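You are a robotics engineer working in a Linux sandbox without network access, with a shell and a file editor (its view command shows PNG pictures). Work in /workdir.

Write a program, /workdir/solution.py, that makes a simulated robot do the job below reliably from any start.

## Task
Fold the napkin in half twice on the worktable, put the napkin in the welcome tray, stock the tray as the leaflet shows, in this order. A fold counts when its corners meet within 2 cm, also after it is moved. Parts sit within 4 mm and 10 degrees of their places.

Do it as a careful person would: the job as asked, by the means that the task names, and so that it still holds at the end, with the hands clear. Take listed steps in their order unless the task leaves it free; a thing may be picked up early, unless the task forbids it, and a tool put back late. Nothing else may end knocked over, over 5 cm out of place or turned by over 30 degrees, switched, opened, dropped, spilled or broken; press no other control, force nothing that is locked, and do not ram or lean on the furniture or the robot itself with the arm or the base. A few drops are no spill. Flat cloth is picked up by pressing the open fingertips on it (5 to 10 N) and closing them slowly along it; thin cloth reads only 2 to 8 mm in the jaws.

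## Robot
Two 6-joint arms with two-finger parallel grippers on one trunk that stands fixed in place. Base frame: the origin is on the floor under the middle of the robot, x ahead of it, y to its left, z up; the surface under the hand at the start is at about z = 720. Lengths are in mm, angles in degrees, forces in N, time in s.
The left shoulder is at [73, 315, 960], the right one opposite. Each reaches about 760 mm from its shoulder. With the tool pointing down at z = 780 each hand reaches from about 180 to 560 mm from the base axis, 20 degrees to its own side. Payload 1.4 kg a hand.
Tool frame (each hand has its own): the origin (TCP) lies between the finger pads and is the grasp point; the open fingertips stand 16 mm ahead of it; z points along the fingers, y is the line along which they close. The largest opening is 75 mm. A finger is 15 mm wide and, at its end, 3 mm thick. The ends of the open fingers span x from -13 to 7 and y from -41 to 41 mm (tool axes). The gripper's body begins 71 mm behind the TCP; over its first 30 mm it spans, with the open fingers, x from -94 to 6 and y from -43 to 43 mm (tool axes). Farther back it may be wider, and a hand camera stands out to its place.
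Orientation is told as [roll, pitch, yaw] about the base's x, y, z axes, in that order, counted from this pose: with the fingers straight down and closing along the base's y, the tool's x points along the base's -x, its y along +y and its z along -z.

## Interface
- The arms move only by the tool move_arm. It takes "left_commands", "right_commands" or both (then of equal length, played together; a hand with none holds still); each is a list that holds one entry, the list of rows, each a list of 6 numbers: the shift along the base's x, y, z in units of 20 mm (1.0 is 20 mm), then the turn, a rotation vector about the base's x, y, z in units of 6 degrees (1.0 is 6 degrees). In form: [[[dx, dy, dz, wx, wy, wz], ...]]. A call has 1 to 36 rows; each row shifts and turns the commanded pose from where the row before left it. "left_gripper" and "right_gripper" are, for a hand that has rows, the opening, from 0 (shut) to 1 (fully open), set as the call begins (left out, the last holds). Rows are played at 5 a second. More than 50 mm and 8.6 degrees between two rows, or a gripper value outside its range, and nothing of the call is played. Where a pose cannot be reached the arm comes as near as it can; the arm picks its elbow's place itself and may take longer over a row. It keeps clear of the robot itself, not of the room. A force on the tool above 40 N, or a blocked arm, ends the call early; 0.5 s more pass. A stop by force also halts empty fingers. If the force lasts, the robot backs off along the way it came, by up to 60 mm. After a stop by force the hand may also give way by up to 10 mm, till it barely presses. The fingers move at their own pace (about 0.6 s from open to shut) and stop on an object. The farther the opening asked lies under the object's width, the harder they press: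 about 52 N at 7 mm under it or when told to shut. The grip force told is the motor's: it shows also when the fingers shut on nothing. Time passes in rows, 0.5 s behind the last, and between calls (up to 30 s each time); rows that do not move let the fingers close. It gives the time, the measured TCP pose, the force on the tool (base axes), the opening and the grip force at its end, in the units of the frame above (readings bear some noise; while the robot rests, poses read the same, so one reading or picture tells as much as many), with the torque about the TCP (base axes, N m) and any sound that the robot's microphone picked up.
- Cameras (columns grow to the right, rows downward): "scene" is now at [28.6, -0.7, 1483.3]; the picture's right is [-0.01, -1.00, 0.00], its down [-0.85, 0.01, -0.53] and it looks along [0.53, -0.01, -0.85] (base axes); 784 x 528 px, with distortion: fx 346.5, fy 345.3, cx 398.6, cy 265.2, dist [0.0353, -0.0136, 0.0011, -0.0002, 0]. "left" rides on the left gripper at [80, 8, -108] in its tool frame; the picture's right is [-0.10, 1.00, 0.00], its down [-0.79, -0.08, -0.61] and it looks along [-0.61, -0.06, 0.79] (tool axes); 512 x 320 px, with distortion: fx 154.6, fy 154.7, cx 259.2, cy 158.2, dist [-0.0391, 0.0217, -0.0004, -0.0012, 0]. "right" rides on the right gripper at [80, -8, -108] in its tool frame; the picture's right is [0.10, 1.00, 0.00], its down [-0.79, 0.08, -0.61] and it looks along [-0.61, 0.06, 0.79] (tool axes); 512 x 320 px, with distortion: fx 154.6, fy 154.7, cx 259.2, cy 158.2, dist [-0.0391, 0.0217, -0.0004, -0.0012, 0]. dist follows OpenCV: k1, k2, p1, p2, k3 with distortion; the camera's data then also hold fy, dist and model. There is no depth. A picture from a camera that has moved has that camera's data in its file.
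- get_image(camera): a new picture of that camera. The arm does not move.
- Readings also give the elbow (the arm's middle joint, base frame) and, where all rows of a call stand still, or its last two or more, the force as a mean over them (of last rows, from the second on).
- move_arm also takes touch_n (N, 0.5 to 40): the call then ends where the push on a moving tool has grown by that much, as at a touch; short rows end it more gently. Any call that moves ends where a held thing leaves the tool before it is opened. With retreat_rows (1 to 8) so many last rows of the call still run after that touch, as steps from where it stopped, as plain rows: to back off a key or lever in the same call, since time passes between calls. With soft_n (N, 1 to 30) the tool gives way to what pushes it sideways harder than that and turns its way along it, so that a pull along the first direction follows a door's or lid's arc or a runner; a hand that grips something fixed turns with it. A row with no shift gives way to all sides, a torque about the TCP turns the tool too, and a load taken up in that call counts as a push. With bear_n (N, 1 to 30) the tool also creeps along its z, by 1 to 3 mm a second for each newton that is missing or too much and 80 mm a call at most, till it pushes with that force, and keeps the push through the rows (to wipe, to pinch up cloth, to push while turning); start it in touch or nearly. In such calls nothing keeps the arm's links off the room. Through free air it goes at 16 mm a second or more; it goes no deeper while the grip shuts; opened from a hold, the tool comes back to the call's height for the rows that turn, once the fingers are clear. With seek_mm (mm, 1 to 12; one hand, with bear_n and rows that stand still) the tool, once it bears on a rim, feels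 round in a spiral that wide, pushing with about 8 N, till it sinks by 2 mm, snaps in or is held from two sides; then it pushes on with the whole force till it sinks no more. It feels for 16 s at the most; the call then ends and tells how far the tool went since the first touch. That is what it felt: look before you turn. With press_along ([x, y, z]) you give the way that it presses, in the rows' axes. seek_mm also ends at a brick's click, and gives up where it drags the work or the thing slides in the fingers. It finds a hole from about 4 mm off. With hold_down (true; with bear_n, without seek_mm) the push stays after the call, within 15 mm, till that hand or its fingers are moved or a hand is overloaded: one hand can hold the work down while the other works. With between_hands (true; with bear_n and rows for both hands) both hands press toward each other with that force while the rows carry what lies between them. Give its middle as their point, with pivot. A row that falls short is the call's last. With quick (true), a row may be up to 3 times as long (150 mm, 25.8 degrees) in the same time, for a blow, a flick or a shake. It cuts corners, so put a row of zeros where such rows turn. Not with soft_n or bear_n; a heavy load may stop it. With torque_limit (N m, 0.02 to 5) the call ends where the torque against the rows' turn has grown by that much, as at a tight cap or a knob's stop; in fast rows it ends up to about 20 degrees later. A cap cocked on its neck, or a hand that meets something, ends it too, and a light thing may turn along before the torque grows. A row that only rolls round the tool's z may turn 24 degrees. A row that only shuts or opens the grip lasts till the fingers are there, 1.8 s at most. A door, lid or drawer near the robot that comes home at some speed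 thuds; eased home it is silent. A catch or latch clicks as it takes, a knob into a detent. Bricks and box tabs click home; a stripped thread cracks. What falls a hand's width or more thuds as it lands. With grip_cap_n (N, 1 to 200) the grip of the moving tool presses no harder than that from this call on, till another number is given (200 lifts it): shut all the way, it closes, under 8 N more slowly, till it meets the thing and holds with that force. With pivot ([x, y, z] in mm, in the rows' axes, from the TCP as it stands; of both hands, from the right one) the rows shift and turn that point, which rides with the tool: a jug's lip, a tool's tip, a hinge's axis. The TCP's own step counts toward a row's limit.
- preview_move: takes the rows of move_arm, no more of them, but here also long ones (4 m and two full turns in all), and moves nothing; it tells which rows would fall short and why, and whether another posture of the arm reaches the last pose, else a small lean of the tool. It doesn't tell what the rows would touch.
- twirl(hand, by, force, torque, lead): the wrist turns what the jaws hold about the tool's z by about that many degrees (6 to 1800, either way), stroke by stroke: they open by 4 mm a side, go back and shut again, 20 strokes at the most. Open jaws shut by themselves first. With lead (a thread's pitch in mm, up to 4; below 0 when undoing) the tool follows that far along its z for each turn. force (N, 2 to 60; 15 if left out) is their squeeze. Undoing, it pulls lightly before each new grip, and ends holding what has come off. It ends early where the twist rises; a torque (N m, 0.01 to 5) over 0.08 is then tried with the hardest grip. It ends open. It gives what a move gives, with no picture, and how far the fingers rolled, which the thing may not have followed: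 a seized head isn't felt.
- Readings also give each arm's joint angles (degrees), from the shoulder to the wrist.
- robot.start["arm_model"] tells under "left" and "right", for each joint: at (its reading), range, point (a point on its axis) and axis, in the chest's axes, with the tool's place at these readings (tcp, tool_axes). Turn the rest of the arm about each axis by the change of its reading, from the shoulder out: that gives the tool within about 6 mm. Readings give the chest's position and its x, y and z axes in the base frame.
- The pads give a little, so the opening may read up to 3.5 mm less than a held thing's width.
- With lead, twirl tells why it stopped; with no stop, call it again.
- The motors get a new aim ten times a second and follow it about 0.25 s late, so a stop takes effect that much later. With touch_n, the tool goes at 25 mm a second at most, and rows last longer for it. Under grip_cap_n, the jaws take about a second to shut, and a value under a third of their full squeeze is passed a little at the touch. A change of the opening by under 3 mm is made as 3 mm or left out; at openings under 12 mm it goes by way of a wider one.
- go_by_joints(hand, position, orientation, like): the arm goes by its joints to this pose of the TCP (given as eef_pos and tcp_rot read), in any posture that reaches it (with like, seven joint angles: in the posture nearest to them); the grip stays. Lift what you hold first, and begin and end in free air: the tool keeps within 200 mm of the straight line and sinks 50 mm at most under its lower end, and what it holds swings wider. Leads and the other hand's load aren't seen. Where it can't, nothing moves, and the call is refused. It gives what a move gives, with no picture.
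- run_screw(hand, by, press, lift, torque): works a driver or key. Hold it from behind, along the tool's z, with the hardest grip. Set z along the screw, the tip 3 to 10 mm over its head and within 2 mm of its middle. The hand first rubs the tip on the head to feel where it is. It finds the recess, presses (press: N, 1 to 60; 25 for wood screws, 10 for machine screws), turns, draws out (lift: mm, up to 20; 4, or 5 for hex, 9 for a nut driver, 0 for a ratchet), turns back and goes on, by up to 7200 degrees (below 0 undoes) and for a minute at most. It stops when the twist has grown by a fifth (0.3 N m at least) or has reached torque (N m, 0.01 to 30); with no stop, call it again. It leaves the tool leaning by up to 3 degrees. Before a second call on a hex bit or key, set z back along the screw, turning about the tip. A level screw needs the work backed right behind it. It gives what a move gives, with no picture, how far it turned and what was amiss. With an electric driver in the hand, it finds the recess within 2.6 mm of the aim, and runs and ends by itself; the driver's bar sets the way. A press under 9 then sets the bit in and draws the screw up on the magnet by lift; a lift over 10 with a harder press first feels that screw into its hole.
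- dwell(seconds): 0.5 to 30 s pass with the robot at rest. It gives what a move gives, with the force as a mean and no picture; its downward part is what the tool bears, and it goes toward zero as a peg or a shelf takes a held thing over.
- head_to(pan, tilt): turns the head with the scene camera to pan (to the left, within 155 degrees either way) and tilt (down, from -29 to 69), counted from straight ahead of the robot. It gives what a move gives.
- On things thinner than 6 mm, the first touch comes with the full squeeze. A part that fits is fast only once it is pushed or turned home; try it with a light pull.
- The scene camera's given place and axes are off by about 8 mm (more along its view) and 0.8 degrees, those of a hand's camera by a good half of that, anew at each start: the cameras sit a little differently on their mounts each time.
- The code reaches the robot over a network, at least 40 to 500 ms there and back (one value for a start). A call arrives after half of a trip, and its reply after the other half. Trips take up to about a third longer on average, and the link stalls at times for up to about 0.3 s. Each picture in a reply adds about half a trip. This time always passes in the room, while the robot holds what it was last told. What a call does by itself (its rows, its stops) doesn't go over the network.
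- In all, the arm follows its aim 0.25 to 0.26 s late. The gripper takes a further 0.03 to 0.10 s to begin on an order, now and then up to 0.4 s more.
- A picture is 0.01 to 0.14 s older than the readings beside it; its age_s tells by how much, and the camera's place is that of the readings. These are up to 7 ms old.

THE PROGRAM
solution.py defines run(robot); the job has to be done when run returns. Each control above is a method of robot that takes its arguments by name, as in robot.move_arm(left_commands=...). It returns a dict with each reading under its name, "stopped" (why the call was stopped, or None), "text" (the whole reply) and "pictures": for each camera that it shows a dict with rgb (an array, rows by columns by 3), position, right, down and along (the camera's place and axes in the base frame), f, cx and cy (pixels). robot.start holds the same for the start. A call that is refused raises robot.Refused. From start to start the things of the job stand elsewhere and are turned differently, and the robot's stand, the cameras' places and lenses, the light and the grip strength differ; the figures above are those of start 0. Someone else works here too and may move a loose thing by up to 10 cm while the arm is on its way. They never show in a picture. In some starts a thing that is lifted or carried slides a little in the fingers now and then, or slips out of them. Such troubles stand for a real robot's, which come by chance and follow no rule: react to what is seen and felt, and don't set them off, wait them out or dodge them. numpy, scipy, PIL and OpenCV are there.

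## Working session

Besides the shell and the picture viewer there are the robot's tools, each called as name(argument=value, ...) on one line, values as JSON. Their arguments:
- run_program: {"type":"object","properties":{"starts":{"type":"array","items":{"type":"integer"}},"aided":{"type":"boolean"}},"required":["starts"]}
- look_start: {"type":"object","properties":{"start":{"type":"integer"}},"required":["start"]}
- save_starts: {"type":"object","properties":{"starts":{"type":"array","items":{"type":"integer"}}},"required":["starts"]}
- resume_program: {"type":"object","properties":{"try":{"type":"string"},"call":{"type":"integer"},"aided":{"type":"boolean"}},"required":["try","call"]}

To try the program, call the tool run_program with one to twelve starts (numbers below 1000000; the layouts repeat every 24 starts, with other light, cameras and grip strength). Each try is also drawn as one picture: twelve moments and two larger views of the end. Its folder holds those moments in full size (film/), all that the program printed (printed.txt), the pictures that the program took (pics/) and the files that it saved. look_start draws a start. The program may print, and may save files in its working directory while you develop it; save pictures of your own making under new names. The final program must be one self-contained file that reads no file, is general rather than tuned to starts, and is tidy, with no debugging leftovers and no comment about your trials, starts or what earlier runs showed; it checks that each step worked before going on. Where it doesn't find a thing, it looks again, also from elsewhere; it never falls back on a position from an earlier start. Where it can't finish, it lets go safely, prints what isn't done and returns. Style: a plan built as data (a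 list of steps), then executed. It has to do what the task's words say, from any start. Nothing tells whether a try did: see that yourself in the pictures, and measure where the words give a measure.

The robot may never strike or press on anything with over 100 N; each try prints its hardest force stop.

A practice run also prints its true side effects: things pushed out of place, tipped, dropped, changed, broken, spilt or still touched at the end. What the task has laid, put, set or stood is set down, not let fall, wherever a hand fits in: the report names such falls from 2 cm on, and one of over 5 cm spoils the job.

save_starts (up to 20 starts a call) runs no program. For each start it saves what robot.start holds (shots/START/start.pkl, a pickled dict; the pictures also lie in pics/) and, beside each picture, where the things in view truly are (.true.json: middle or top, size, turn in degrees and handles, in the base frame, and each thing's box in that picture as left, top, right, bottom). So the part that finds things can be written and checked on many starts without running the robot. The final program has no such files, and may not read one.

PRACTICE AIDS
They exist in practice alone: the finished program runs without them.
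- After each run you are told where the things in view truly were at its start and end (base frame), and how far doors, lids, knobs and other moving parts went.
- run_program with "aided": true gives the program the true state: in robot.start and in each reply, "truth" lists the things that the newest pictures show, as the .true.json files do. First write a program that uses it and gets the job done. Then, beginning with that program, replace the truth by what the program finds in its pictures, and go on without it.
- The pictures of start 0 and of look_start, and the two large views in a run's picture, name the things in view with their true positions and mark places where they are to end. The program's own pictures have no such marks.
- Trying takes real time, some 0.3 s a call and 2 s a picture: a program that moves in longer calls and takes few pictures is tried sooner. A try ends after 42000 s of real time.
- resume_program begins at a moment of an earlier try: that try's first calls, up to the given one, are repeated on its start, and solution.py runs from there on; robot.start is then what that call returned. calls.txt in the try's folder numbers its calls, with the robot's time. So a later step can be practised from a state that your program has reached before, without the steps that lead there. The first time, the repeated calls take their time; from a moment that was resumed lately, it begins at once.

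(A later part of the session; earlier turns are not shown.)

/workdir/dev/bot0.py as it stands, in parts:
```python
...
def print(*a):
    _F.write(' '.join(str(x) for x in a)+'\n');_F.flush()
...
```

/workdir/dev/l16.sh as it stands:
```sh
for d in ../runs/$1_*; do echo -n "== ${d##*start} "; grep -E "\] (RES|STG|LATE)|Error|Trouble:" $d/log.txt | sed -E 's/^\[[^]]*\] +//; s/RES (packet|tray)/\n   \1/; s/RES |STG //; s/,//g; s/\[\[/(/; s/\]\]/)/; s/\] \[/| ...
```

```bash
cd /workdir/dev; cat src/m_napkin.py | head -c 29000
```

```text
# ---------------------------------------------------------------- handling the napkin

HALF = NAPKIN / 2
DIAGONAL = math.sqrt(2) * HALF
DRAG_HEIGHT = 14.0
TRAIL = 140.0
SWIVEL_PRESS = 10.0
TRAY_SHIFT = 36.0
MOST_HANDLINGS = 110


@dataclass
class Pinch:
    """Where the fingertips meet the cloth, and the hand's yaw, opening and lean there.

    An `exact` pinch lies on a border between two stripes, by which the hand's picture guides it.
    With `ridge` the fingers press only till they are that near each other, and then shut on the raised cloth in the air.
    `lead` is how far the hand goes ahead as it lifts and draws the cloth. `anchor` points to a finger that is to stay in place.
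    """
    point: np.ndarray
    yaw: float
    opening: float = 50.0
    lean: float = 0.0
    cost: float = 0.0
    press: float = 8.0
    squeeze: float = 60.0
    exact: bool = False
    ridge: float = 0.0
    lead: float = 0.0
    anchor: np.ndarray = None
    slide: np.ndarray = None

    @property
    def pose(self):
        return by_nib(self.point, tool(self.yaw, self.lean))


@dataclass
class Lay:
    """A planned lift of the napkin through the stops of `rise`, and its way down through the points of `slope`.

    A stop gives, for each hand, the point of its nib and its orientation. `across` points from the right hand to the left.
    """
    pinches: dict
    rise: list
    across: np.ndarray
    widest: float
    slope: list
    rolls: tuple = (0,) * 12

    @property
    def top(self):
        return np.mean([point for point, _ in self.rise[-1].values()], axis=0)

    def stop(self, middle, span, roll=0.0):
        ahead = turn(np.interp(middle[2] - TABLE_Z, [10, 75], [np.pi / 2, 0]) * Y) @ Z
        return {arm: (middle + arm.side * span / 2 * self.across + self.pinches[arm].lead * ahead, turn(np.radians(roll) * Y) @ R)
                for arm, (_, R) in self.rise[-1].items()}

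    def descent(self, span):
        return [self.stop(point, span, roll) for point, roll in zip(self.slope, self.rolls)]


class ClothWork(Worker):
    """Pinching, hanging and laying cloth."""

    grips = failures = ()
    handlings = 0

    def see_cloth(self):
        self.observe()
        self.lane = self.find_lane()
        self.kept_free = [patch_of_table(self.lane, X, 2 * NAPKIN, NAPKIN + 120)]
        return first([self.cloth], 'the napkin is not seen')

    def taken(self):
        """Points along the outlines of all that stands on the table."""
        return np.vstack([footprint(solid) for solid in self.things(self.tray) + [self.tray.hull]])

    def from_lane(self, part):
        return min(patch_of_table(self.lane - 10 * X, X, NAPKIN + 70, NAPKIN).distance(footprint(solid)).min() for solid in part.solids())

    def find_lane(self):
        """The middle of the place between the tray and the board on which the open napkin is worked."""
        outlines = [footprint(solid) for solid in (self.tray.hull, *self.board.solids())]

        def merit(middle):
            tray, board = (patch_of_table(middle, X, NAPKIN + 40, NAPKIN).distance(outline).min() for outline in outlines)
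            return min(tray - 8, board + 4, 40) - abs(middle[1]) / 8

        return max((np.array([max(self.table.low[0] + 168, 420), y, TABLE_Z]) for y in range(-220, 221, 4)), key=merit)

    def pinch_options(self, arm, wish, spread, leans):
        """Pinches like the wished one that an arm can make with both fingertips on the table, each with the arm's shape."""
        options, out = [], bearing(wish.point - arm.chain.base)
        for change, flip in itertools.product(range(-spread, spread + 1, 10), (0, 180)):
            yaw, last = out + wrap(wish.yaw + change + flip - out), None
            for lean in sorted(leans, key=abs) if abs(yaw - out) < (90 if spread > 20 else 130) else []:
                if spread > 20 and last is not None and lean < last + 15:
                    continue
                cost = (change / (5 + spread / 4)) ** 2 + (lean / 35) ** 2 + (lean / 36) ** 6 + (abs(yaw - out) / 100) ** 4
                pinch = replace(wish, yaw=yaw, lean=lean, cost=cost)
                if self.can_press(arm, pinch) and self.can_rise(arm, pinch.pose):
                    last = lean
                    options.append((pinch, arm.shape(arm.joints(pinch.pose), wish.opening)))
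        return options

    def can_press(self, arm, pinch):
        if pinch.slide is not None and not self.can_press(arm, replace(pinch, point=pinch.point + pinch.slide, slide=None)):
            return False
        q = arm.joints(pinch.pose, margin=9)
        if q is None or arm.joints(shifted(pinch.pose, -8 * Z), margin=7) is None:
            return False
        shape = arm.shape(q, pinch.opening)
        return clearance(shape, self.solids(self.board)) > 7 and clearance(shape, self.board.solids()) > 2

    def can_rise(self, arm, pose):
        try:
            return all(self.leaned(arm, nib_of(pose) + by * Z, pose[1], 7.0) for by in (70, 170))
        except Trouble:
            return False

    def choose_pinches(self, wishes, spread, leans=range(-25, 41, 5)):
        """The best pinches like the wished ones that the hands can make together."""
        if sum(arm.side * wish.point[1] for arm, wish in wishes.items()) < -40 and len(wishes) > 1:
            return None
        options = [self.pinch_options(arm, wish, spread, leans) for arm, wish in wishes.items()]
        best, least = None, np.inf
        for choice in sorted(itertools.product(*options), key=lambda c: sum(pinch.cost for pinch, _ in c)):
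            pinches, shapes = zip(*choice)
            cost = sum(pinch.cost for pinch in pinches)
            if cost > least:
                break
            gap = gap_between(*shapes) if len(shapes) > 1 else np.inf
            cost += 0.2 * max(ARM_GAP + 12 - gap, 0)
            if gap > ARM_GAP and cost < least:
                best, least = dict(zip(wishes, pinches)), cost
        return best

    def holding(self, stop, margins=(11.0,)):
        """Poses for a stop, leaned as reach and room need it."""
        for margin, gap, least in itertools.product(margins, (ARM_GAP + 10, ARM_GAP), (-30, 10, 20, 30, 40)):
            try:
                poses = {arm: self.leaned(arm, point, R, margin, least, margin, 4.0) for arm, (point, R) in stop.items()}
            except Trouble:
                continue
            if self.gap(poses, 5) > gap - 11 + margin:
                return poses
        raise Trouble('the hands cannot hold the napkin there')

    def clear_between(self, start, end):
        """Whether the arms have room on the straight way between two sets of poses."""
        for t in (0.5, 0.25, 0.75):
            poses = {arm: blend(start[arm], end[arm], t) for arm in start}
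            joints = {arm: arm.joints(pose, margin=5) for arm, pose in poses.items()}
            if any(q is None or self.room(arm, q, 4.0) < 5 for arm, q in joints.items()) or self.gap(poses, 5) < ARM_GAP - 6:
                return False
        return True

    def carry(self, stops, **options):
        poses = [self.holding(stop, (11.0, 7.0, 3.0)) for stop in stops]
        self.body.move({arm: [p[arm] for p in poses] for arm in stops[0]}, **options)

    def approach(self, pinches):
        """Brings open fingertips to just above the cloth. Returns the poses in which they will touch it."""
        self.travel({arm: self.raised(arm, pinch.pose, 70) for arm, pinch in pinches.items()},
                    {arm: pinch.opening for arm, pinch in pinches.items()})
        for arm in pinches:
            self.look(arm)
        poses = {arm: self.leaned(arm, pinch.point, pinch.pose[1], 6.0) for arm, pinch in pinches.items()}
        self.hover(poses)
        return poses

    def hover(self, poses, move=True):
        over = {arm: shifted(pose, 12 * Z) for arm, pose in poses.items()}
        if move:
            self.body.move({arm: [pose] for arm, pose in over.items()}, pace=18)
        self.body.settle(over, within=1.2, rounds=3, degrees=1.0)

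    def off_border(self, arm, pinch):
        """How far beyond the border of an exact pinch the middle of the fingertips is, along their closing line."""
        across, tips = heading(pinch.yaw + 90), arm.pose[0] + arm.pose[1] @ TIP_APEXES.mean(0)
        phase = stripe_phase(self.glance(arm), arm.own_pixels(), at_height(tips, min(tips[2], TABLE_Z + 2)), across)
        return wrap(phase - math.copysign(CHECK / 4, self.cloth.phase(pinch.point, across)), CHECK)

    def press(self, pinches):
        """Presses open fingertips on the cloth, anew where they miss an exact pinch. Returns their poses."""
        poses = self.approach(pinches)

        def correct(arm, hovered, miss):
            across = heading(pinches[arm].yaw + 90)
            poses[arm] = shifted(poses[arm], ((hovered - poses[arm][0]) @ across - miss) * across)

        for arm in [arm for arm, pinch in pinches.items() if pinch.exact]:
            miss = self.off_border(arm, pinches[arm])
            HOOK('miss', 'hover', arm, pinches[arm], miss)
            correct(arm, arm.pose[0], miss)
            self.hover({arm: poses[arm]}, abs(miss) > 4)
        arms = list(pinches)
        for allowed in (3.0, 3.5, 4.0, np.inf):
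            hovered = {arm: arm.pose[0] for arm in arms}
            self.body.move({arm: [shifted(poses[arm], -2 * Z)] for arm in arms}, pace=8, rest=3, pressing=True,
                           push={arm: -pinches[arm].press * (Z + 0.6 * flat(poses[arm][1][:, 2])) for arm in arms})
            misses = {arm: self.off_border(arm, pinches[arm]) for arm in arms if pinches[arm].exact}
            for arm, miss in misses.items():
                HOOK('miss', 'press', arm, pinches[arm], miss)
            arms = [arm for arm, miss in misses.items() if abs(miss) > allowed]
            if not arms:
                break
            for arm in arms:
                correct(arm, hovered[arm], misses[arm])
            self.body.move({arm: [shifted(arm.pose, 12 * Z)] for arm in arms}, pace=8)
            self.hover({arm: poses[arm] for arm in arms})
        return poses

    def raise_ridge(self, pinches, poses):
        """One hand lifts the cloth, so that all its layers arch up between the fingers of the other. Returns the poses of the hands."""
        leader, follower = sorted(pinches, key=lambda arm: pinches[arm].ridge)

        def lifted(by):
            return shifted(poses[leader], by * Z + by ** 2 / 400 * heading(pinches[leader].yaw))

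        self.body.grip({leader: 0}, rows=11, grip_cap_n=60)
        self.body.move({leader: [lifted(30)]}, pace=10)
        self.check_held([leader])
        self.body.grip({follower: pinches[follower].ridge}, rows=12, grip_cap_n=7.5)
        HOOK('ridge')
        goals = {follower: shifted(poses[follower], 5 * Z), leader: lifted(70)}
        for arm, goal in goals.items():
            for _ in range(3):
                if not self.body.play({arm: arm.along_line(goal)}, pace=8):
                    break
            HOOK('ridge')
        return goals

    def shut_on_anchor(self, arm, pinch):
        """Shuts the fingers in steps, which the hand follows, so that the anchored finger draws nothing along."""
        start, opening = arm.pose, arm.opening
        for share in (1 / 3, 2 / 3, 1):
            self.body.play({arm: arm.along_line(shifted(start, share * opening / 2 * pinch.anchor))}, pace=10, rest=2, pressing=True,
                           grips={arm: (1 - share) * opening}, grip_cap_n=pinch.squeeze)
            HOOK('note', ('anchor', arm.opening, round((arm.pose[0] - start[0]) @ pinch.anchor - (opening - arm.opening) / 2, 1)))

    def pinch(self, pinches, lift=25.0):
        """Presses open fingertips on the cloth, shuts them and lifts."""
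        poses, like = self.press(pinches), next(iter(pinches.values()))
        HOOK('pressed', poses)
        if any(pinch.ridge for pinch in pinches.values()):
            poses = self.raise_ridge(pinches, poses)
        elif like.anchor is not None:
            self.shut_on_anchor(*pinches, like)
        for _ in range(2):
            if not self.body.grip({arm: 0 for arm in poses}, rows=int(4 + max(arm.opening for arm in poses) / 6), grip_cap_n=like.squeeze)['stopped']:
                break
        HOOK('shut')
        self.body.move({arm: [self.raised(arm, pose, lift)] for arm, pose in poses.items()}, pace=15)
        HOOK('lifted')
        self.check_held(poses)

    @staticmethod
    def holds_cloth(arm):
        return 0.3 < arm.opening < 24 and arm.squeeze > 1

    def check_held(self, arms):
        if not all(map(self.holds_cloth, arms)):
            raise Trouble('the napkin is not in the fingers')

    def let_go(self, arms, opening=30):
        if arms:
            self.grips = [nib_of(arm.pose) for arm in arms]
            self.body.grip({arm: max(opening, arm.opening) for arm in arms}, rows=3)
            self.lift_off(arms)

    def lift_off(self, arms):
        self.body.move({arm: [self.raised(arm, arm.pose, 35), self.raised(arm, shifted(arm.pose, 25 * arm.side * Y), 70)]
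                        for arm in arms}, pace=20, rest=0)

    def stretch(self, lay):
        """Moves the hands apart till the cloth between them is taut. Returns how far apart they are."""
        def span():
            return (nib_of(self.left.pose) - nib_of(self.right.pose)) @ lay.across

        while span() < lay.widest - 6:
            before, step = span(), min(lay.widest / 8, lay.widest - span())
            self.carry([lay.stop(lay.top, before + step)], pace=10, pressing=True)
            self.check_held(self.arms)
            if span() < before + 0.5 * step:
                break
        return span()

    def plan_lay(self, pinches, slope, across, widest=0.0, follow=None, rolls=(0,) * 12):
        """How to lift the napkin and draw it down a slope, with the hands abreast along `across`.

        The hands turn by the share `follow` of the cloth's turn; without it they turn as suits their reach.
        """
        middle = np.mean([pinch.point for pinch in pinches.values()], axis=0)
        top = at_height((middle + slope[0]) / 2, slope[0][2])
        line = sum(arm.side * (pinch.point - middle) for arm, pinch in pinches.items())
        spin = wrap(bearing(across) - bearing(line)) if widest else 0.0
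        span = widest and np.clip(0.95 * norm(line), min(160, widest - 8), widest - 8)
        for share in (follow,) if follow else (1.0, 0.6, 0.2):
            rise = [{} for _ in range(4)]
            for arm, pinch in pinches.items():
                yaw, lean = pinch.yaw + share * spin, pinch.lean
                if not follow:
                    yaw, lean = -arm.side * share * np.clip(-arm.side * (pinch.yaw + spin), -35, 110), 0
                for stop, t, up in zip(rise, (0.1, 0.4, 0.7, 1), (0.45, 0.75, 0.9, 1)):
                    aside = arm.side * (norm(line) + t * (span - norm(line))) / 2 * heading(bearing(line) + t * spin) + pinch.lead * Z
                    stop[arm] = (middle + (top - middle) * [t, t, up] + aside,
                                 tool(pinch.yaw + t * (yaw - pinch.yaw), pinch.lean + t * (lean - pinch.lean)))
            lay = Lay(pinches, rise, heading(bearing(line) + spin), widest, slope, rolls)
            if self.can_lay(lay, span):
                return lay
        return None

    def can_hold(self, stops, margin=11.0):
        try:
            return all(self.holding(stop, (margin,)) for stop in stops)
        except Trouble:
            return False

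    def can_lay(self, lay, span):
        stops = [stop for apart in {span, lay.widest} for stop in lay.descent(apart)[::-1] + [lay.stop(lay.top, apart)]]
        return self.can_hold(stops + lay.rise) and all(self.clear_between(a, b) for a, b in itertools.pairwise(map(self.holding, lay.descent(span))))

    def lay(self, lay):
        """Takes hold of the napkin, hangs it and lays it down again."""
        HOOK('plan', lay.pinches)
        arms = list(lay.pinches)
        self.handlings += 1
        try:
            self.pinch(lay.pinches)
            self.carry(lay.rise, pace=28)
            self.check_held(arms)
            span = self.stretch(lay) - lay.widest / 80 if lay.widest else 0
            self.carry(lay.descent(span)[:1], pace=22, rest=3, loaded=True)
            self.check_held(arms)
            HOOK('hang')
            self.carry(lay.descent(span)[1:], pace=18, loaded=True)
            HOOK('down')
            self.failures = ()
        except Trouble:
            self.failures += (lay.pinches,)
            self.sink([arm for arm in arms if self.holds_cloth(arm)])
            raise
        finally:
            self.let_go([arm for arm in arms if arm.opening < 20 or nib_of(arm.pose)[2] < TABLE_Z + 40])

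    def sink(self, arms):
        """Takes hands that still hold cloth down to the middle of the lane, if they can get there."""
        with contextlib.suppress(Trouble):
            if arms and max(nib_of(arm.pose)[2] for arm in arms) > TABLE_Z + 45:
                middle = np.mean([nib_of(arm.pose) for arm in arms], axis=0)
                self.carry([{arm: (at_height(self.lane + nib_of(arm.pose) - middle, z), arm.pose[1]) for arm in arms}
                            for z in (middle[2], TABLE_Z + 20)], pace=25, loaded=True)


class NapkinWork(ClothWork, PartWork):
    """Spreading and folding the napkin."""

    layers = 1
    home = None
    removals = 0
    chance = np.random.default_rng(0)

    @property
    def leeway(self):
        """How much more the napkin's shape may be off once it has been handled very often."""
        return max(self.handlings - 20, 0) / 10

    def long_slope(self, end, way, length, inside=-45):
        """A slope that starts as far back as there is room, at least so far `inside` the table's near edge."""
        room = end[0] - max(self.table.low[0] + inside, 185) if way[0] > 0 else self.table.low[0] + 345 - end[0]
        start = end - way * min(room / abs(way[0]), 1.4 * length)
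        return [start + (length + 60) * Z, start + (length + 15) * Z, (start + end) / 2 + (length / 2 + 10) * Z, end + 5 * Z]

    def was_held(self, bend):
        return any(norm(flat(bend.point - grip)) < 80 for grip in self.grips)

    def drawn_out(self, wishes, side, spread=80):
        """Lays that draw the napkin out in its lane behind both hands: away from the robot (side 1) or toward it (-1)."""
        pinches = self.is_new(wishes) and self.choose_pinches(wishes, spread)
        ends = [self.lane + [side * (HALF - 8) + x, y, 0] for x, y in ((0, 0), (-12, 0), (0, 12), (0, -12), (-12, 20), (-12, -20), (25, 0))]
        for end in ends if pinches and side > 0 and self.dips()[0] > 0 else ():
            yield self.plan_lay(pinches, self.over_edge(end, NAPKIN - 14, 130), Y, NAPKIN - 8)
        for end in ends if pinches else ():
            yield self.plan_lay(pinches, self.long_slope(end, side * X, NAPKIN - 14), Y, NAPKIN - 8)

    def hem_pinches(self, bends, side):
        """Pairs of pinches at the ends of a hem with what they lose in merit: the one that is hard to reach may move along the hem."""
        wishes = {arm: Pinch(*bend.hold) for arm, bend in zip(self.arms, bends)}
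        yield 0, wishes
        far = max(self.arms, key=lambda arm: norm(wishes[arm].point - arm.chain.base))
        start, end = (bend.point for bend in (bends if far is self.left else bends[::-1]))
        inward = side * np.cross(Z, unit(bends[0].point - bends[1].point))
        for by in (60, 100):
            if norm(end - start) - by > 160:
                yield 20 + 0.8 * by, wishes | {far: Pinch(start + by * unit(end - start) + 16 * inward, bearing(inward), 44)}

    def two_hand_spreads(self, cloth, stale):
        """Lays that take the napkin by the ends of a hem and draw it out with that hem in front."""
        choices, share = [], cloth.area / NAPKIN ** 2
        best_spin = 90 * (stale % 4 == 2 and share > 0.8)
        weight = np.interp(share, [0.5, 0.8], [0.2, 1.2]) + best_spin / 45
        for merit, start, end in cloth.hems()[:8] if share > 0.3 else cloth.far_sides():
            if min(start.hold[0][0], end.hold[0][0]) > self.table.low[0] + 15:
                held = self.was_held(start) + self.was_held(end)
                merit += (share < 0.75) * self.chance.normal(0, 15 * min(stale, 4)) - (0, 15 * stale, 250)[held]
                for side, bends in ((1, (end, start)), (-1, (start, end))):
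                    spin = abs(wrap(90 * side - bearing(end.point - start.point)))
                    for loss, wishes in self.hem_pinches(bends, side) if spin < 130 else ():
                        choices.append((merit - loss - weight * abs(spin - best_spin) + 10 * side, side, wishes))
        for _, side, wishes in sorted(choices, key=lambda choice: -choice[0])[:30]:
            yield from self.drawn_out(wishes, side)

    def is_new(self, wishes):
        """Whether these pinches differ from those that have failed since the napkin last moved."""
        return not any(failed.keys() == wishes.keys() and all(norm(failed[arm].point - wish.point) < 12 for arm, wish in wishes.items())
                       for failed in self.failures)

    def drawn_aslant(self, arm, wish):
        """Lays that draw the napkin out behind one hand."""
        pinches = self.is_new({arm: wish}) and self.choose_pinches({arm: wish}, 80)
        for angle, far in ((40, 160), (25, 140), (0, 120)) if pinches else ():
            way = heading(angle * arm.side)
            yield self.plan_lay(pinches, self.long_slope(self.lane + far * way, way, 1.2 * NAPKIN, 70), Y)

    def one_hand_spreads(self, cloth):
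        """Lays that take the napkin by a sharp tip."""
        bends = [bend for bend in cloth.bends() if bend.hold[0][0] > self.table.low[0] + 15]
        for bend in sorted(bends, key=lambda bend: bend.angle - 60 * cloth.squareness(bend) + 150 * self.was_held(bend))[:4]:
            for arm in sorted(self.arms, key=lambda arm: -arm.side * bend.point[1]):
                yield from self.drawn_aslant(arm, Pinch(*bend.hold))

    def spreads(self, stale):
        """Lays that take folds out of the napkin. They differ as the count of `stale` ones, which did no good, rises."""
        cloth = self.cloth
        if self.layers == 2:
            yield from self.unfold_strip(cloth)
        if self.layers == 4:
            yield from self.unfold_packet(cloth)
        if stale % 6 == 5 and cloth.area < 0.7 * NAPKIN ** 2:
            yield from self.one_hand_spreads(cloth)
        yield from self.two_hand_spreads(cloth, stale)
        yield from self.one_hand_spreads(cloth)
        yield from self.unfold_packet(cloth)

    def pull(self, ends):
        """Presses inside two opposite corners and draws the napkin taut. Then each hand in turn presses its corner flat."""
        way, by = unit(ends[0] - ends[1]), max(math.sqrt(2) * NAPKIN - norm(ends[0] - ends[1]), 0) / 2 + 6
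        wishes = [Pinch(end - 30 * out, bearing(way), 10, slide=max(by, 20) * out) for end, out in zip(ends, (way, -way))]
        choices = filter(None, (self.choose_pinches(dict(zip(self.arms, order)), 80) for order in (wishes, wishes[::-1])))
        presses = first(sorted(choices, key=lambda two: sum(press.cost for press in two.values())), 'the corners are out of reach')
        HOOK('plan', presses)
        poses = self.approach(presses)

        def moved(arm, out, up):
            return self.leaned(arm, nib_of(arm.pose) + out * unit(presses[arm].slide) + up * Z, poses[arm][1], 3.0)

        self.body.move({arm: [shifted(pose, -Z)] for arm, pose in poses.items()}, pace=8, rest=3, push=dict.fromkeys(poses, -8 * Z), pressing=True)
        self.body.move({arm: [moved(arm, by + 5, 0)] for arm in poses}, pace=8, rest=2, bear=-8 * Z)
        HOOK('pulled')
        for arm in poses:
            self.body.move({arm: [moved(arm, 0, 10), moved(arm, 20, 5), moved(arm, 20, 0)]}, pace=8, rest=3, push={arm: -8 * Z}, loaded=True)
        HOOK('ironed')
        self.lift_off(self.arms)

    def smooth(self):
        """Draws the napkin taut along its diagonals in turn, if it shows four corners, and for as long as that spreads it."""
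        last, area = 0 * X, 0
        for count in range(4):
            cloth = self.see_cloth()
            if cloth.area < 0.74 * NAPKIN ** 2 or max(self.measures()[1]) > 22:
                return
            if count > 1 and (self.lies_open() or cloth.area < area + 1000):
                return
            ends = min(cloth.corners()[::2], cloth.corners()[1::2], key=lambda two: norm(two[0] - two[1]) + abs((two[0] - two[1]) @ last))
            self.pull(ends)
            last, area = unit(ends[0] - ends[1]), cloth.area

    def spread(self):
        """Hangs the napkin and lays it down till it lies open, at least once."""
        best = stale = 0
        self.see_cloth()
        while self.handlings < MOST_HANDLINGS:
            try:
                self.clear_lane()
                self.lay(self.planned(functools.partial(self.spreads, stale), 'the napkin offers no place to take it by'))
                self.layers = 1
                self.smooth()
            except Trouble as trouble:
                HOOK('trouble', trouble)
                self.handlings += 1
            area = self.see_cloth().area
            if self.lies_open():
                return
            best, stale = (area, 0) if area > best + 2000 else (0.98 * best, stale + 1)
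        raise Trouble('the napkin does not come to lie open')

    def put_aside(self, part):
        """Takes a part out of the napkin's way, if it has not failed too often."""
        self.removals += 1
        if self.removals < 16:
            with contextlib.suppress(Trouble):
                self.make(part, functools.partial(self.way_aside, part, np.array([self.table.low[0] + 110, self.lane[1] + 400, TABLE_Z])))
            self.see_cloth()

    def clear_lane(self):
        for _ in range(3):
            part = min(self.loose, key=self.from_lane)
            if self.from_lane(part) < 16:
                self.put_aside(part)

    def planned(self, plans, complaint):
        """The first of the plans. Parts near the lane are taken away where that makes one possible."""
        for _ in range(3):
            loose = self.loose
            nearest = sorted(loose, key=self.from_lane)
            for count in range(4):
                self.loose = nearest[count:]
                try:
                    plan = next(filter(None, plans()), None)
                finally:
                    self.loose = loose
                if plan:
                    break
            if not plan:
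                break
            if not count:
                return plan
            self.put_aside(nearest[count - 1])
        raise Trouble(complaint)

    def tray_shift(self):
        """How far to draw the tray: aside where the napkin lacks room beside it, and nearer where pockets are hard to reach."""
        (near, right), tray = self.table.low, footprint(self.tray.hull)
        seats = np.array([flat(Tray.seat(self.tray.rack, pocket)[0]) for pocket in range(len(POCKETS))])

        def merit(shift):
            moved = tray + shift
            width = footprint(self.board.solids()[0])[:, 1].min() - moved[moved[:, 0] < near + 350, 1].max(initial=-1e3)
            reach = np.linalg.norm(seats + shift - self.right.chain.base, axis=1).max()
            outside = np.maximum([near + 10, right + 10] - moved[:, :2].min(0), 0).sum()
            effort = 0.45 * min(norm(shift), TRAY_SHIFT) + (norm(shift) > TRAY_SHIFT + 1) * (10 + 0.2 * norm(shift))
            return min(width, 365) - max(reach - 560, 0) - outside - effort

        return max([0 * X] + [by * heading(angle) for by in (TRAY_SHIFT, 70, 100, 130) for angle in range(0, 360, 15)], key=merit)

    def draw_tray(self, goal, spin=0.0):
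        """Takes the tray by its rim and draws its middle to a point."""
        arm, tray, (w, h) = self.right, self.tray, TRAY_HALF
        shift, R = flat(goal - tray.centre), turn(np.radians(spin) * Z)

        def moved(pose):
            return tray.centre + shift + R @ (pose[0] - tray.centre), R @ pose[1]

        def cost(pinch):
            to_cloth = np.linalg.norm(self.cloth.outline - pinch.point, axis=1).min() if self.cloth else np.inf
            return pinch.cost + abs(np.cross(pinch.point - tray.centre, unit(shift))[2]) / 100 + max(35 - to_cloth, 0) / 5

        walls = [((x, RIM / 2 - h), 0) for x in (0, -60, 60)] + [((side * (w - RIM / 2), y), 90) for side in (1, -1) for y in (0, -65, -130)]
        pinch = first(sorted((pinch for place, yaw in walls
                              for pinch, _ in self.pinch_options(arm, Pinch(tray.at(*place, RIM_Z - 11), tray.yaw + yaw, 36), 0, range(0, 41, 10))
                              if arm.joints(moved(pinch.pose), margin=7) is not None), key=cost), 'the rim of the tray is out of reach')
        HOOK('note', ('shift', shift.round(), spin, pinch.point.round(), pinch.lean))
        try:
 
```

```bash
cd /workdir/dev; python - <<'E'
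s=open('src/m_napkin.py').read()
print(s[28900:])
E
```

```text
        HOOK('note', ('shift', shift.round(), spin, pinch.point.round(), pinch.lean))
        try:
            self.approach({arm: replace(pinch, point=pinch.point + 10 * Z)})
            self.body.move({arm: [pinch.pose]}, pace=8)
            self.body.grip({arm: 0}, rows=6, grip_cap_n=25)
            if abs(arm.opening - RIM) < 5:
                end = moved(arm.pose)
                self.body.move({arm: [end]}, pace=5, rest=2, bear=2 * unit(shift))
                self.tray = replace(tray, centre=tray.centre + shift + flat(arm.pose[0] - end[0]), yaw=tray.yaw + spin)
        finally:
            self.body.grip({arm: 30}, rows=3)
            self.body.move({arm: [self.raised(arm, arm.pose, 50)]}, pace=12)

    def shift_tray(self):
        """Draws the tray a little way, where that is needed."""
        self.home, goal = self.tray, self.tray.centre + self.tray_shift()
        for _ in range(3):
            if norm(goal - self.tray.centre) > 15:
                with contextlib.suppress(Trouble):
                    self.draw_tray(goal)
                self.observe()

    def return_tray(self):
        """Draws the tray back, if it has gone far from where it stood."""
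        for _ in range(6):
            self.observe()
            off, spin = self.tray.centre - self.home.centre, wrap(self.home.yaw - self.tray.yaw)
            if norm(off) + 70 * abs(math.radians(spin)) < 46 and abs(spin) < 20:
                return
            with contextlib.suppress(Trouble):
                self.draw_tray(self.home.centre + 10 * unit(off), np.clip(spin, -15, 15))
        raise Trouble('the tray does not get back to its place')

    def in_order(self, cloth):
        """The napkin's corners, counter-clockwise, with the side that was last held between the second and the third."""
        corners = cloth.corners()
        k = np.linalg.norm((corners + np.roll(corners, -1, axis=0)) / 2 - np.mean(self.grips or corners[:1], axis=0), axis=1).argmin()
        return np.roll(corners, 1 - k, axis=0)

    def from_tip(self, cloth):
        """The napkin's corners, counter-clockwise, from the one that was last held."""
        corners = cloth.corners()
        return np.roll(corners, -np.linalg.norm(corners - np.mean(self.grips or corners[:1], axis=0), axis=1).argmin(), axis=0)

    def measures(self, order=in_order):
        """The lengths of the napkin's sides and the bluntness of its corners."""
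        corners = order(self, self.cloth)
        return (np.linalg.norm(np.roll(corners, -1, axis=0) - corners, axis=1),
                np.linalg.norm(corners[:, None] - self.cloth.outline, axis=-1).min(1))

    def lies_open(self):
        if len(self.grips) < 2 or self.cloth.area < (0.94 - self.leeway / 200) * NAPKIN ** 2:
            return False
        (a, b, c, d), (sides, blunt) = self.in_order(self.cloth), self.measures()
        return abs(unit(b - a + c - d)[0]) > 0.85 and np.abs(sides - NAPKIN).max() < 13 + self.leeway and max(blunt) < 10 + self.leeway / 3

    def is_strip(self):
        """Whether the napkin is folded in half with its corners together: else one layer would stand out."""
        sides, blunt = self.measures()
        return (np.abs(sides - [145, 288, 145, 291]) < np.add([9, 13, 9, 13], self.leeway)).all() and max(blunt[[0, 3]]) < 14 + self.leeway

    def is_packet(self):
        """Whether the napkin is folded twice with its corners together."""
        sides, blunt = self.measures(NapkinWork.from_tip)
        return np.abs(sides - 149).max() < 11 + self.leeway and blunt[2] < 12 + self.leeway

    def lies_in_tray(self):
        inside = np.abs((self.cloth.outline - self.tray.bed) @ self.tray.axes)[:, :2] < BED_LONG / 2 + 8
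        return inside.all() and (np.abs(self.cloth.sides() - 150) < 19 + self.leeway).all()

    def over_edge(self, end, hanging, dip):
        """The way for hanging cloth down in front of the table and then over the edge, which strokes it flat."""
        near = self.table.low[0]
        x, onto = max(near - 55, 204), (near + 25, 0.6 * (hanging - dip)) if dip > 0 else (near + 80, 0.75 * hanging)
        return [np.array([x, end[1], TABLE_Z + z]) for x, z in
                ((x, hanging + 45), (x, hanging - dip), onto, (end[0] - 40, 16), (end[0], 6))]

    def dips(self):
        """How far hanging cloth may be let down in front of the table."""
        return (60, -15) if self.table.low[0] > 245 else (-15,)

    def abreast(self, wishes, leans):
        return self.choose_pinches(dict(zip(self.arms, sorted(wishes, key=lambda wish: -wish.point[1]))), 0, leans)

    def tracks(self, wide, long):
        """Middles of free tracks from the table's near edge: roomy ones near the robot's middle first."""
        x, found, taken = self.table.low[0] + long / 2 + 8, [], self.taken()
        for spare, y in itertools.product((60, 30, 10, -10, -25), sorted(range(-220, 221, 5), key=abs)):
            if all(abs(y - other) >= 15 for other in found) and patch_of_table(np.array([x, y, TABLE_Z]), X, long, wide + spare).distance(taken).min() > 0:
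                found.append(y)
        return found

    def folds(self, pinches, wide, ahead):
        """Lays that take cloth by its middle line, so that its halves hang side by side."""
        for dip, y, far in itertools.product(self.dips(), self.tracks(wide, ahead), (ahead, 175)) if pinches else ():
            way = self.over_edge(np.array([self.table.low[0] + far, y, TABLE_Z]), HALF - 10, dip)
            widest = norm(pinches[self.left].point - pinches[self.right].point) + 10
            for rolls in ((0, 0, 0, 20, 20), (30, 35, 30, 20, 20)):
                yield self.plan_lay(pinches, way, Y, widest, 1.0, rolls)

    def swivels(self, middle, closed):
        """Ways for both hands to turn the strip under their fingertips, so that its closed edge faces the tray."""
        choices, taken = [], self.taken()
        for angle, x, y in itertools.product((60, 75, 90), range(165, 211, 15), range(-140, 141, 20)):
            place, spin = np.array([self.table.low[0] + x, y, TABLE_Z]), wrap(-angle - bearing(closed))
            choices.append((norm(place - middle) + 3 * (90 - angle) + 0.5 * abs(spin) + 0.5 * abs(y) + x, place, spin))
        for spare, (_, place, spin) in itertools.product((12, -10, -30), sorted(choices, key=lambda choice: choice[0])):
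            stops = [(middle + t * (place - middle), bearing(closed) + t * spin) for t in np.linspace(0, 1, 7)]
            stops[-1] = place, stops[-1][1] + 5 * np.sign(spin)
            if all(patch_of_table(point, heading(yaw), HALF + spare, NAPKIN + spare).distance(taken).min() > 0 for point, yaw in stops[:1:-1]):
                across = HALF / 2 * heading(bearing(closed) + spin)
                if self.abreast(self.across_strip(place + across, place - across), range(20, 46, 5)):
                    yield self.presses(stops)

    def presses(self, stops):
        """The hands' ways for moving the strip through stops of its middle and its heading."""
        def ways(arm):
            points = [point + arm.side * (95 + 0.5 * k) * heading(yaw + 90) for k, (point, yaw) in enumerate(stops)]
            start = bearing(points[3] - arm.chain.base) - stops[3][1]
            for change, lean in itertools.product((0, -20 * arm.side), (0, 10, 20, 30, 40)):
                way = [Pinch(point, start + change + yaw, 20, lean) for point, (_, yaw) in zip(points, stops)]
                if all(self.can_press(arm, pinch) for pinch in way[::-1]):
                    yield way, [arm.shape(arm.joints(pinch.pose), 20) for pinch in way]

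        for choice in sorted(itertools.product(*map(ways, self.arms)), key=lambda choice: sum(way[0].lean for way, _ in choice)):
            both, shapes = zip(*choice)
            if min(map(gap_between, *shapes)) > ARM_GAP:
                return dict(zip(self.arms, both))
        return None

    def swivel(self):
        cloth, (a, b, c, d) = self.cloth, self.in_order(self.cloth)
        ways = self.planned(functools.partial(self.swivels, cloth.middle, np.cross(unit(c - b + d - a), Z)), 'there is no room to turn the napkin')
        self.handlings += 1
        HOOK('plan', {arm: way[0] for arm, way in ways.items()})
        poses = self.approach({arm: way[0] for arm, way in ways.items()})
        self.body.move({arm: [pose] for arm, pose in poses.items()}, pace=8, rest=3, push=dict.fromkeys(ways, -SWIVEL_PRESS * Z), pressing=True)
        self.body.move({arm: [pinch.pose for pinch in way[1:]] for arm, way in ways.items()}, pace=14, bear=-SWIVEL_PRESS * Z)
        self.let_go(self.arms, 20)
        way = ways[self.left]
        self.grips = [np.mean(self.grips, axis=0) + turn(np.radians(way[-1].yaw - way[0].yaw) * Z) @ ((b + c) / 2 - cloth.middle)]

    def fold_once(self):
        a, b, c, d = self.in_order(self.cloth)
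        ends = self.cloth.on_border([a + HALF * unit(b - a), d + HALF * unit(c - d)], unit(b - a + c - d))
        HOOK('ends', ends)
        along = unit(ends[1] - ends[0])
        wishes = [Pinch(end + 17 * way, bearing(along), 44, exact=True) for end, way in zip(ends, (along, -along))]
        self.lay(self.planned(lambda: (lay for least in (10, 20, -25) for lay in self.folds(self.abreast(wishes, range(least, 41, 5)), NAPKIN, 235)),
                              'there is no room to fold the napkin'))
        self.layers = 2

    @staticmethod
    def across_strip(closed, free):
        """Pinches that raise both layers of the strip between a point of its closed edge and one of its hems."""
        across = unit(free - closed)
        return [Pinch(closed + 14 * across, bearing(across), 44, press=10, exact=True, lead=22),
                Pinch(free - 19 * across, bearing(across), 74, press=10, exact=True, ridge=28, lead=-22)]

    def fold_again(self):
        a, b, c, d = self.in_order(self.cloth)
        closed, free = self.cloth.on_border([(b + c) / 2, (a + d) / 2], unit(c - b + d - a))
        HOOK('note', ('snap', [round(norm(p - q), 1) for p, q in zip((closed, free), [(b + c) / 2, (a + d) / 2])]))
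        self.lay(self.planned(lambda: self.folds(self.abreast(self.across_strip(closed, free), range(20, 46, 5)), HALF, 210),
                              'there is no room to fold the napkin again'))
        self.layers, self.grips = 4, [max(self.grips, key=lambda grip: grip[1] * (closed - free)[1])]

    def unfold_strip(self, cloth):
        """Takes the upper layer by its hem and draws the napkin out again."""
        a, b, c, d = self.in_order(cloth)
        inward = unit(b - a + c - d)
        for ends in sorted([(a, d), (d, a)], key=lambda ends: -ends[0][1]):
            along = unit(ends[1] - ends[0])
            yield from self.drawn_out({arm: Pinch(end + 24 * way + 28 * inward, bearing(along), 36)
                                       for arm, end, way in zip(self.arms, ends, (along, -along))}, -np.sign(np.cross(along, inward)[2]), 20)

    def unfold_packet(self, cloth):
        """Takes the upper layer near its corner and hangs the napkin from there."""
        corner = self.from_tip(cloth)[2]
        for by, arm in itertools.product((46, 60, 75, 100), sorted(self.arms, key=lambda arm: -arm.side * cloth.middle[1])):
            point = corner + by * unit(cloth.middle - corner)
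            yield from self.drawn_aslant(arm, Pinch(at_height(point, min(self.tray.floor(point), BED_Z) + 3), 0, 34))

    def by_tip(self):
        """A pinch with one finger on the folded napkin, against which the other one sweeps up the tip where the folds meet."""
        tip = self.from_tip(self.cloth)[0]
        inward = unit(self.cloth.middle - tip)
        point = tip + 14 * inward
        return Pinch(at_height(point, min(self.tray.floor(point), BED_Z)), bearing(inward) + 90, 52, press=10, squeeze=20, anchor=inward)

    def drag_way(self, pinch, way):
        """The points through which the folded napkin is drawn into the tray along `way`, each with how far it has turned there."""
        tray, start, lying, t = self.tray, pinch.point, way, np.linspace(0, 1, 60)[:, None]
        for _ in range(3):
            end = tray.bed + 64 * lying
            knee = end - min(270, 0.7 * norm(flat(end - start))) * way
            curve = (1 - t) ** 3 * start + 3 * t * (1 - t) * knee + t ** 3 * end
            marks = np.r_[0, np.cumsum(np.linalg.norm(np.diff(curve, axis=0), axis=1))]
            stops, lying = [], -pinch.anchor
            for last, point in itertools.pairwise(resampled(curve, marks, np.linspace(0, marks[-1], int(marks[-1] / 30) + 2))):
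                lying = unit(flat(point - last) + TRAIL * lying)
                over = np.interp(tray.hull.distance(at_height(point, TABLE_Z)), [30, 120], [RIM_Z + 28, TABLE_Z + DRAG_HEIGHT])
                stops.append((at_height(point, min(over, RIM_Z + 12 + 0.2 * norm(flat(point - end)))), wrap(bearing(lying) - bearing(-pinch.anchor))))
        return stops + [(at_height(end + 6 * lying, BED_Z + 8), stops[-1][1])]

    def drags(self, arm):
        """Pinches of the folded napkin with the stops that take it into the tray. Short ones that leave it square come first."""
        choices = []
        for (pinch, _), veer in itertools.product(self.pinch_options(arm, self.by_tip(), 20, range(0, 46, 5)), range(-60, 61, 10)):
            stops = self.drag_way(pinch, heading(bearing(self.tray.bed - self.cloth.middle - 40 * pinch.anchor) + veer))
            askew = wrap(bearing(pinch.anchor) + stops[-1][1] - self.tray.yaw - 45, 90)
            choices.append((pinch.cost + (veer / 50) ** 2 + (askew / 10) ** 2 + (stops[-1][1] / 60) ** 2, pinch, stops))
        for _, pinch, stops in sorted(choices, key=lambda choice: choice[0]):
            axis = heading(bearing(pinch.anchor) + stops[-1][1] - 90)
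            for follow, roll in itertools.product((1.0, 0.7), (20, 0)):
                plan = [{arm: (point, turn(np.radians(roll) * max(0, (i + 4 - len(stops)) / 3) * axis)
                               @ tool(pinch.yaw + follow * spin, pinch.lean * max(1 - i / 4, 0)))}
                        for i, (point, spin) in enumerate(stops)]
                if self.can_hold(plan[::-1], 7.0):
                    yield {arm: pinch}, plan

    def put_in_tray(self):
        """Takes the folded napkin by its tip and draws it over the rim."""
        pinches, plan = first(self.drags(self.right), 'the tray is out of reach')
        HOOK('plan', pinches)
        self.handlings += 1
        try:
            self.pinch(pinches, DRAG_HEIGHT)
            self.carry(plan, pace=14, loaded=True)
            HOOK('down')
        finally:
            self.let_go(list(pinches), 26)
```

```bash
cd /workdir/dev; cat p_lab16.py; cat t192.py; cat t194.py; cat vw.py | head -80
```

```text
import sys; sys.path.insert(0,'/workdir/dev')
from hl import *
import hs
LIMIT=1250
class Late(BaseException): pass
_o=Worker.observe
def observe(s):
    if time.time()-STATE['t0']>STATE.get('limit',LIMIT): raise Late
    _o(s)
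Worker.observe=observe
def offs(tip):
    C=OC()[STATE['o']]; f=unit(flat(tip-C.mean(0))); D=C-C.mean(0); t=D@np.cross(Z,f)
    return f"{max(gaps())} t {t.round().astype(int).tolist()} r {(-D@f).round().astype(int).tolist()} dir {bearing(f):.0f}"
def pairs():
    C=OC()[STATE['o']]; u=unit(flat(C[2]+C[3]-C[0]-C[1])); v=np.cross(Z,u)
    return [[round(s*d@u),round(d@v)] for d,s in((C[1]-C[0],-1),(C[2]-C[3],1))]
@guarded
def run(robot):
    w=Job(robot); other=nap_hooks(w); k=itertools.count()
    def hook(tag,*a):
        other(tag,*a); P=STATE.get('P',{})
        if any(p.ridge for p in P.values()) and (tag=='lifted' or tag=='ridge' and next(k)%3!=1):
            keep(w.glance(w.left),'hstage',stage=tag); log('STG',pairs(),w.right.opening,w.left.opening,round(nib_of(w.left.pose)[2]-720))
    part_hooks(w,hook)
    def did(f):
        store(w,f"{f.__name__}_{STATE['n']}"); f(); w.see_cloth(); STATE['pics'][-1].update(what=f.__name__,o=STATE['o'])
    try:
        for st in PLAN[:2]: st.work(w,*st.arguments)
        while True:
            w.spread(); C=OC(); m=C.mean(0); STATE['o']=[int(((C-m)@[x,y,0]).argmax()) for x,y in((-1,-1),(1,-1),(1,1),(-1,1))]; STATE['pics'][-1].update(what='spread')
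            if time.time()-STATE['t0']>LIMIT-170: raise Late
            did(w.fold_once); log('RES strip',w.is_strip(),sorted(gaps())[:2],pairs())
            if sorted(gaps())[1]<32: break
        STATE['limit']=LIMIT+900; did(w.swivel); log('STG',pairs())
        did(w.fold_again); log('RES packet',w.is_packet(),offs(w.grips[0]))
        if max(gaps())<45 and time.time()-STATE['t0']<LIMIT+350: did(w.put_in_tray); log('RES tray',w.lies_in_tray(),offs(w.grips[0]))
    except Late: log('LATE')
from vw import *
np.set_printoptions(precision=0,suppress=True)
ims=[]
for r in sys.argv[1:]:
    P=load(r+'*')
    for p in P:
        if p.get('what')=='put_in_tray':
            t=p['tray']; d=((p['cloth'].outline-t.bed)@t.axes)[:,:2]; print(r,d.min(0),d.max(0),(p['grips'][0]-t.bed)@t.axes); ims.append(top(p,t.bed,150,.8,z=728,label=r[-4:]))
sheet(ims,4)
from vw import *
ims=[]
for r in sys.argv[1:]:
    P=load(r+'*')
    for p in P:
        if p['tag']=='hstage': ims.append((255*(cv2.resize(p['view'].rgb[::-1,::-1][110:210,215:315],None,fx=3,fy=3,interpolation=cv2.INTER_CUBIC)/255.)**.55).astype('u1'))
    p=[p for p in P if p.get('seen')][-1]; ims.append(top(p,p['cloth'].middle,115,.77))
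sheet(ims,7)
import sys,pickle,glob; sys.path.insert(0,'/workdir/dev')
from sol import *
def load(run):
    d=glob.glob(f'/workdir/runs/{run}')[0]; F=glob.glob(d+'/pics.pkl') or sorted(glob.glob(d+'/pics.part.*'))
    P=pickle.loads(b''.join(open(f,'rb').read() for f in F))
    import os
    calls=[int(l.split()[0]) for l in open(d+'/calls.txt') if 'get_image' in l]
    files=sorted((f for f in os.listdir(d+'/pics') if f.endswith('png') and not f.startswith('000')),key=lambda f:int(f.split('_')[0])); M=dict(zip(calls,files))
    if len(files)<len(calls): c=calls[-len(files):]; o=c[1]-int(P[0]['view'].file.split('_')[0]); M={k-o:f for k,f in zip(c,files)}
    for p in P:
        if p['view'].rgb is None:
            f=M[int(p['view'].file.split('_')[0])]; assert f.split('_')[1]==p['view'].file.split('_')[1]; p['view'].file=f
            v=p['view']; del v.rgb; v.__class__=Lazy; v.dir=d
            if p.get('hand') is not None and p['hand'].ndim==1: p['hand']=np.unpackbits(p['hand']).reshape(320,512)>0
    return P
class Lazy(View):
    def rgb(s): return np.ascontiguousarray(cv2.imread(s.dir+'/pics/'+s.file)[...,::-1])
def tr(p,name):
    T=[t for t in p['truth'] or [] if t['name']==name and 'centre' in t]; return T[0] if T else None
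def top(p,c,half=200,res=1.0,z=722,label='',mark=True):
    s=np.arange(half,-half,-res); x,y=np.meshgrid(c[0]+s,c[1]+s,indexing='ij'); v=p['view']
    P=np.stack([x,y,np.full(x.shape,z)],-1); uv=v.project(P)
    im=cv2.remap(v.rgb,uv[...,0].astype('f4'),uv[...,1].astype('f4'),cv2.INTER_CUBIC)
    t=tr(p,'napkin')
    if t and mark:
        for i,k in enumerate(t['own_corners']):
            k=v.p+(np.array(k)-v.p)*(z-v.p[2])/(k[2]-v.p[2]); q=(int((c[1]+half-k[1])/res),int((c[0]+half-k[0])/res))
            cv2.circle(im,q,3,(0,0,255),-1); cv2.putText(im,str(i),(q[0]+5,q[1]),0,.5,(0,0,255),1)
    cv2.putText(im,label,(3,14),0,.5,(0,90,0),2); return im
def sheet(ims,cols,out='/workdir/dev/a.png'):
    h=max(i.shape[0] for i in ims);w=max(i.shape[1] for i in ims); W=np.zeros((h*((len(ims)+cols-1)//cols),w*cols,3),np.uint8)
    for k,i in enumerate(ims): W[k//cols*h:k//cols*h+i.shape[0],k%cols*w:k%cols*w+i.shape[1]]=i
    cv2.imwrite(out,W[...,::-1])
```

```bash
cd /workdir/dev; ./l16.sh 127 | cut -c1-600; for s in 1108 1113; do echo == $s; tail -n 14 ../runs/127_start$s/log.txt | cut -c1-250; tail -n 12 ../runs/127_start$s/calls.txt | cut -c1-260; done
```

```text
== 1104 strip True [8 9] (3 1|-3 5);(4 -1|-2 2);(5 0|-1 3) 1.7 28.3 0;(5 1|-1 3) 1.7 27.7 5;(18 -14|0 4) 1.7 2.8 31
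   packet False 45 t [9 -32 11 12] r [0 4 -1 -3] dir -29;
== 1105 strip True [6 7] (-3 2|5 1);(-3 2|5 0);(-2 3|5 1) 1.7 26.3 1;(-2 3|8 -1) 1.7 29.2 6;(-2 4|6 0) 1.7 2.5 25
   packet False 23 t [-7 -1 -4 11] r [1 4 5 -10] dir -35;sol.Trouble: the napkin is not in the fingers;
== 1106 strip True [2 8] (5 -4|-2 -1);(5 -5|-3 -1);sol.Trouble: the napkin is not where it was seen;
== 1108 strip True [5 6] (0 -5|1 -2);(0 -5|2 -2);(3 -9|1 0) 1.6 26.7 4;(2 -9|1 0) 1.6 26.5 50;(3 -9|2 -1) 1.6 0.0 59;sol.Trouble: the napkin is not in the fingers;
== 1109 strip True [1 15] (-1 1|6 -13);(-1 0|7 -12);(-3 2|4 -7) 3.1 28.2 3;(-3 2|5 -7) 3.1 27.9 7;(-2 2|19 -14) 3.1 2.8 30
   packet True 20 t [-4 -6 -4 14] r [1 1 0 -2] dir -33
   tray True 18 t [-2 -7 -2 11] r [-6 -1 2 4] dir -44;
== 1113 strip True [7 12] (-5 3|4 -6);(-4 3|4 -4);(-2 4|7 -3) 2.0 26.9 3;(-2 6|7 -2) 2.0 26.5 49;(-2 4|6 -4) 2.0 0.0 56;sol.Trouble: the napkin is not in the fingers;
== 1114 strip True [7 11] (1 -2|3 -6);(2 -3|3 -6);(-1 1|4 -1) 1.7 26.9 2;(-1 2|4 -2) 1.7 26.6 6;(-1 0|5 -3) 1.7 2.8 31
   packet False 25 t [6 4 -15 5] r [1 2 1 -4] dir -38
   tray False 23 t [1 0 -12 10] r [-6 -5 6 4] dir -55;
== 1117 strip True [4 7] (-3 2|6 -3);(-2 0|6 -3);(-2 0|5 0) 3.2 27.4 3;(-2 2|6 -2) 3.2 27.2 7;(-2 1|7 -5) 3.2 2.9 31
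   packet True 21 t [0 -4 -8 12] r [2 1 2 -5] dir -22
   tray True 19 t [0 -5 -7 12] r [-4 1 3 0] dir -48;
== 1120 LATE;
== 1122 strip True [4 15] (2 -4|8 6);(2 -5|9 5);(3 -1|8 6) 1.8 28.4 1;(3 -2|7 6) 1.8 28.1 6;(7 -8|8 5) 1.8 2.9 29
   packet False 41 t [-4 -26 15 15] r [-2 0 4 -2] dir -22
   tray True 60 t [-6 -28 18 17] r [-3 -19 13 9] dir -20;
== 1126 LATE;
== 1127 LATE;
== 1108
    self.lay(self.planned(lambda: self.folds(self.abreast(self.across_strip(closed, free), range(20, 46, 5)), HALF, 210),
    ~~~~~~~~^^^^^^^^^^^^^^^^^^^^^^^^^^^^^^^^^^^^^^^^^^^^^^^^^^^^^^^^^^^^^^^^^^^^^^^^^^^^^^^^^^^^^^^^^^^^^^^^^^^^^^^^^^^^^
                          'there is no room to fold the napkin again'))
                          ^^^^^^^^^^^^^^^^^^^^^^^^^^^^^^^^^^^^^^^^^^^^^
  File "/workdir/dev/sol.py", line 2718, in lay
    self.pinch(lay.pinches)
    ~~~~~~~~~~^^^^^^^^^^^^^
  File "/workdir/dev/sol.py", line 2644, in pinch
    self.check_held(poses)
    ~~~~~~~~~~~~~~~^^^^^^^
  File "/workdir/dev/sol.py", line 2652, in check_held
    raise Trouble('the napkin is not in the fingers')
sol.Trouble: the napkin is not in the fingers

218 497.8 s move_arm
219 502.5 s move_arm
220 502.6 s get_image
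221 503.9 s move_arm
222 506.1 s move_arm
223 506.2 s get_image
224 508.7 s move_arm
225 510.3 s move_arm
226 510.4 s get_image
227 512.7 s move_arm
228 514.1 s move_arm
229 515.9 s move_arm
== 1113
    self.lay(self.planned(lambda: self.folds(self.abreast(self.across_strip(closed, free), range(20, 46, 5)), HALF, 210),
    ~~~~~~~~^^^^^^^^^^^^^^^^^^^^^^^^^^^^^^^^^^^^^^^^^^^^^^^^^^^^^^^^^^^^^^^^^^^^^^^^^^^^^^^^^^^^^^^^^^^^^^^^^^^^^^^^^^^^^
                          'there is no room to fold the napkin again'))
                          ^^^^^^^^^^^^^^^^^^^^^^^^^^^^^^^^^^^^^^^^^^^^^
  File "/workdir/dev/sol.py", line 2718, in lay
    self.pinch(lay.pinches)
    ~~~~~~~~~~^^^^^^^^^^^^^
  File "/workdir/dev/sol.py", line 2644, in pinch
    self.check_held(poses)
    ~~~~~~~~~~~~~~~^^^^^^^
  File "/workdir/dev/sol.py", line 2652, in check_held
    raise Trouble('the napkin is not in the fingers')
sol.Trouble: the napkin is not in the fingers

179 406.9 s move_arm
180 411.3 s move_arm
181 411.4 s get_image
182 412.9 s move_arm
183 415.1 s move_arm
184 415.2 s get_image
185 417.7 s move_arm
186 419.4 s move_arm
187 419.5 s get_image
188 421.6 s move_arm
189 423.5 s move_arm
190 425.4 s move_arm
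```

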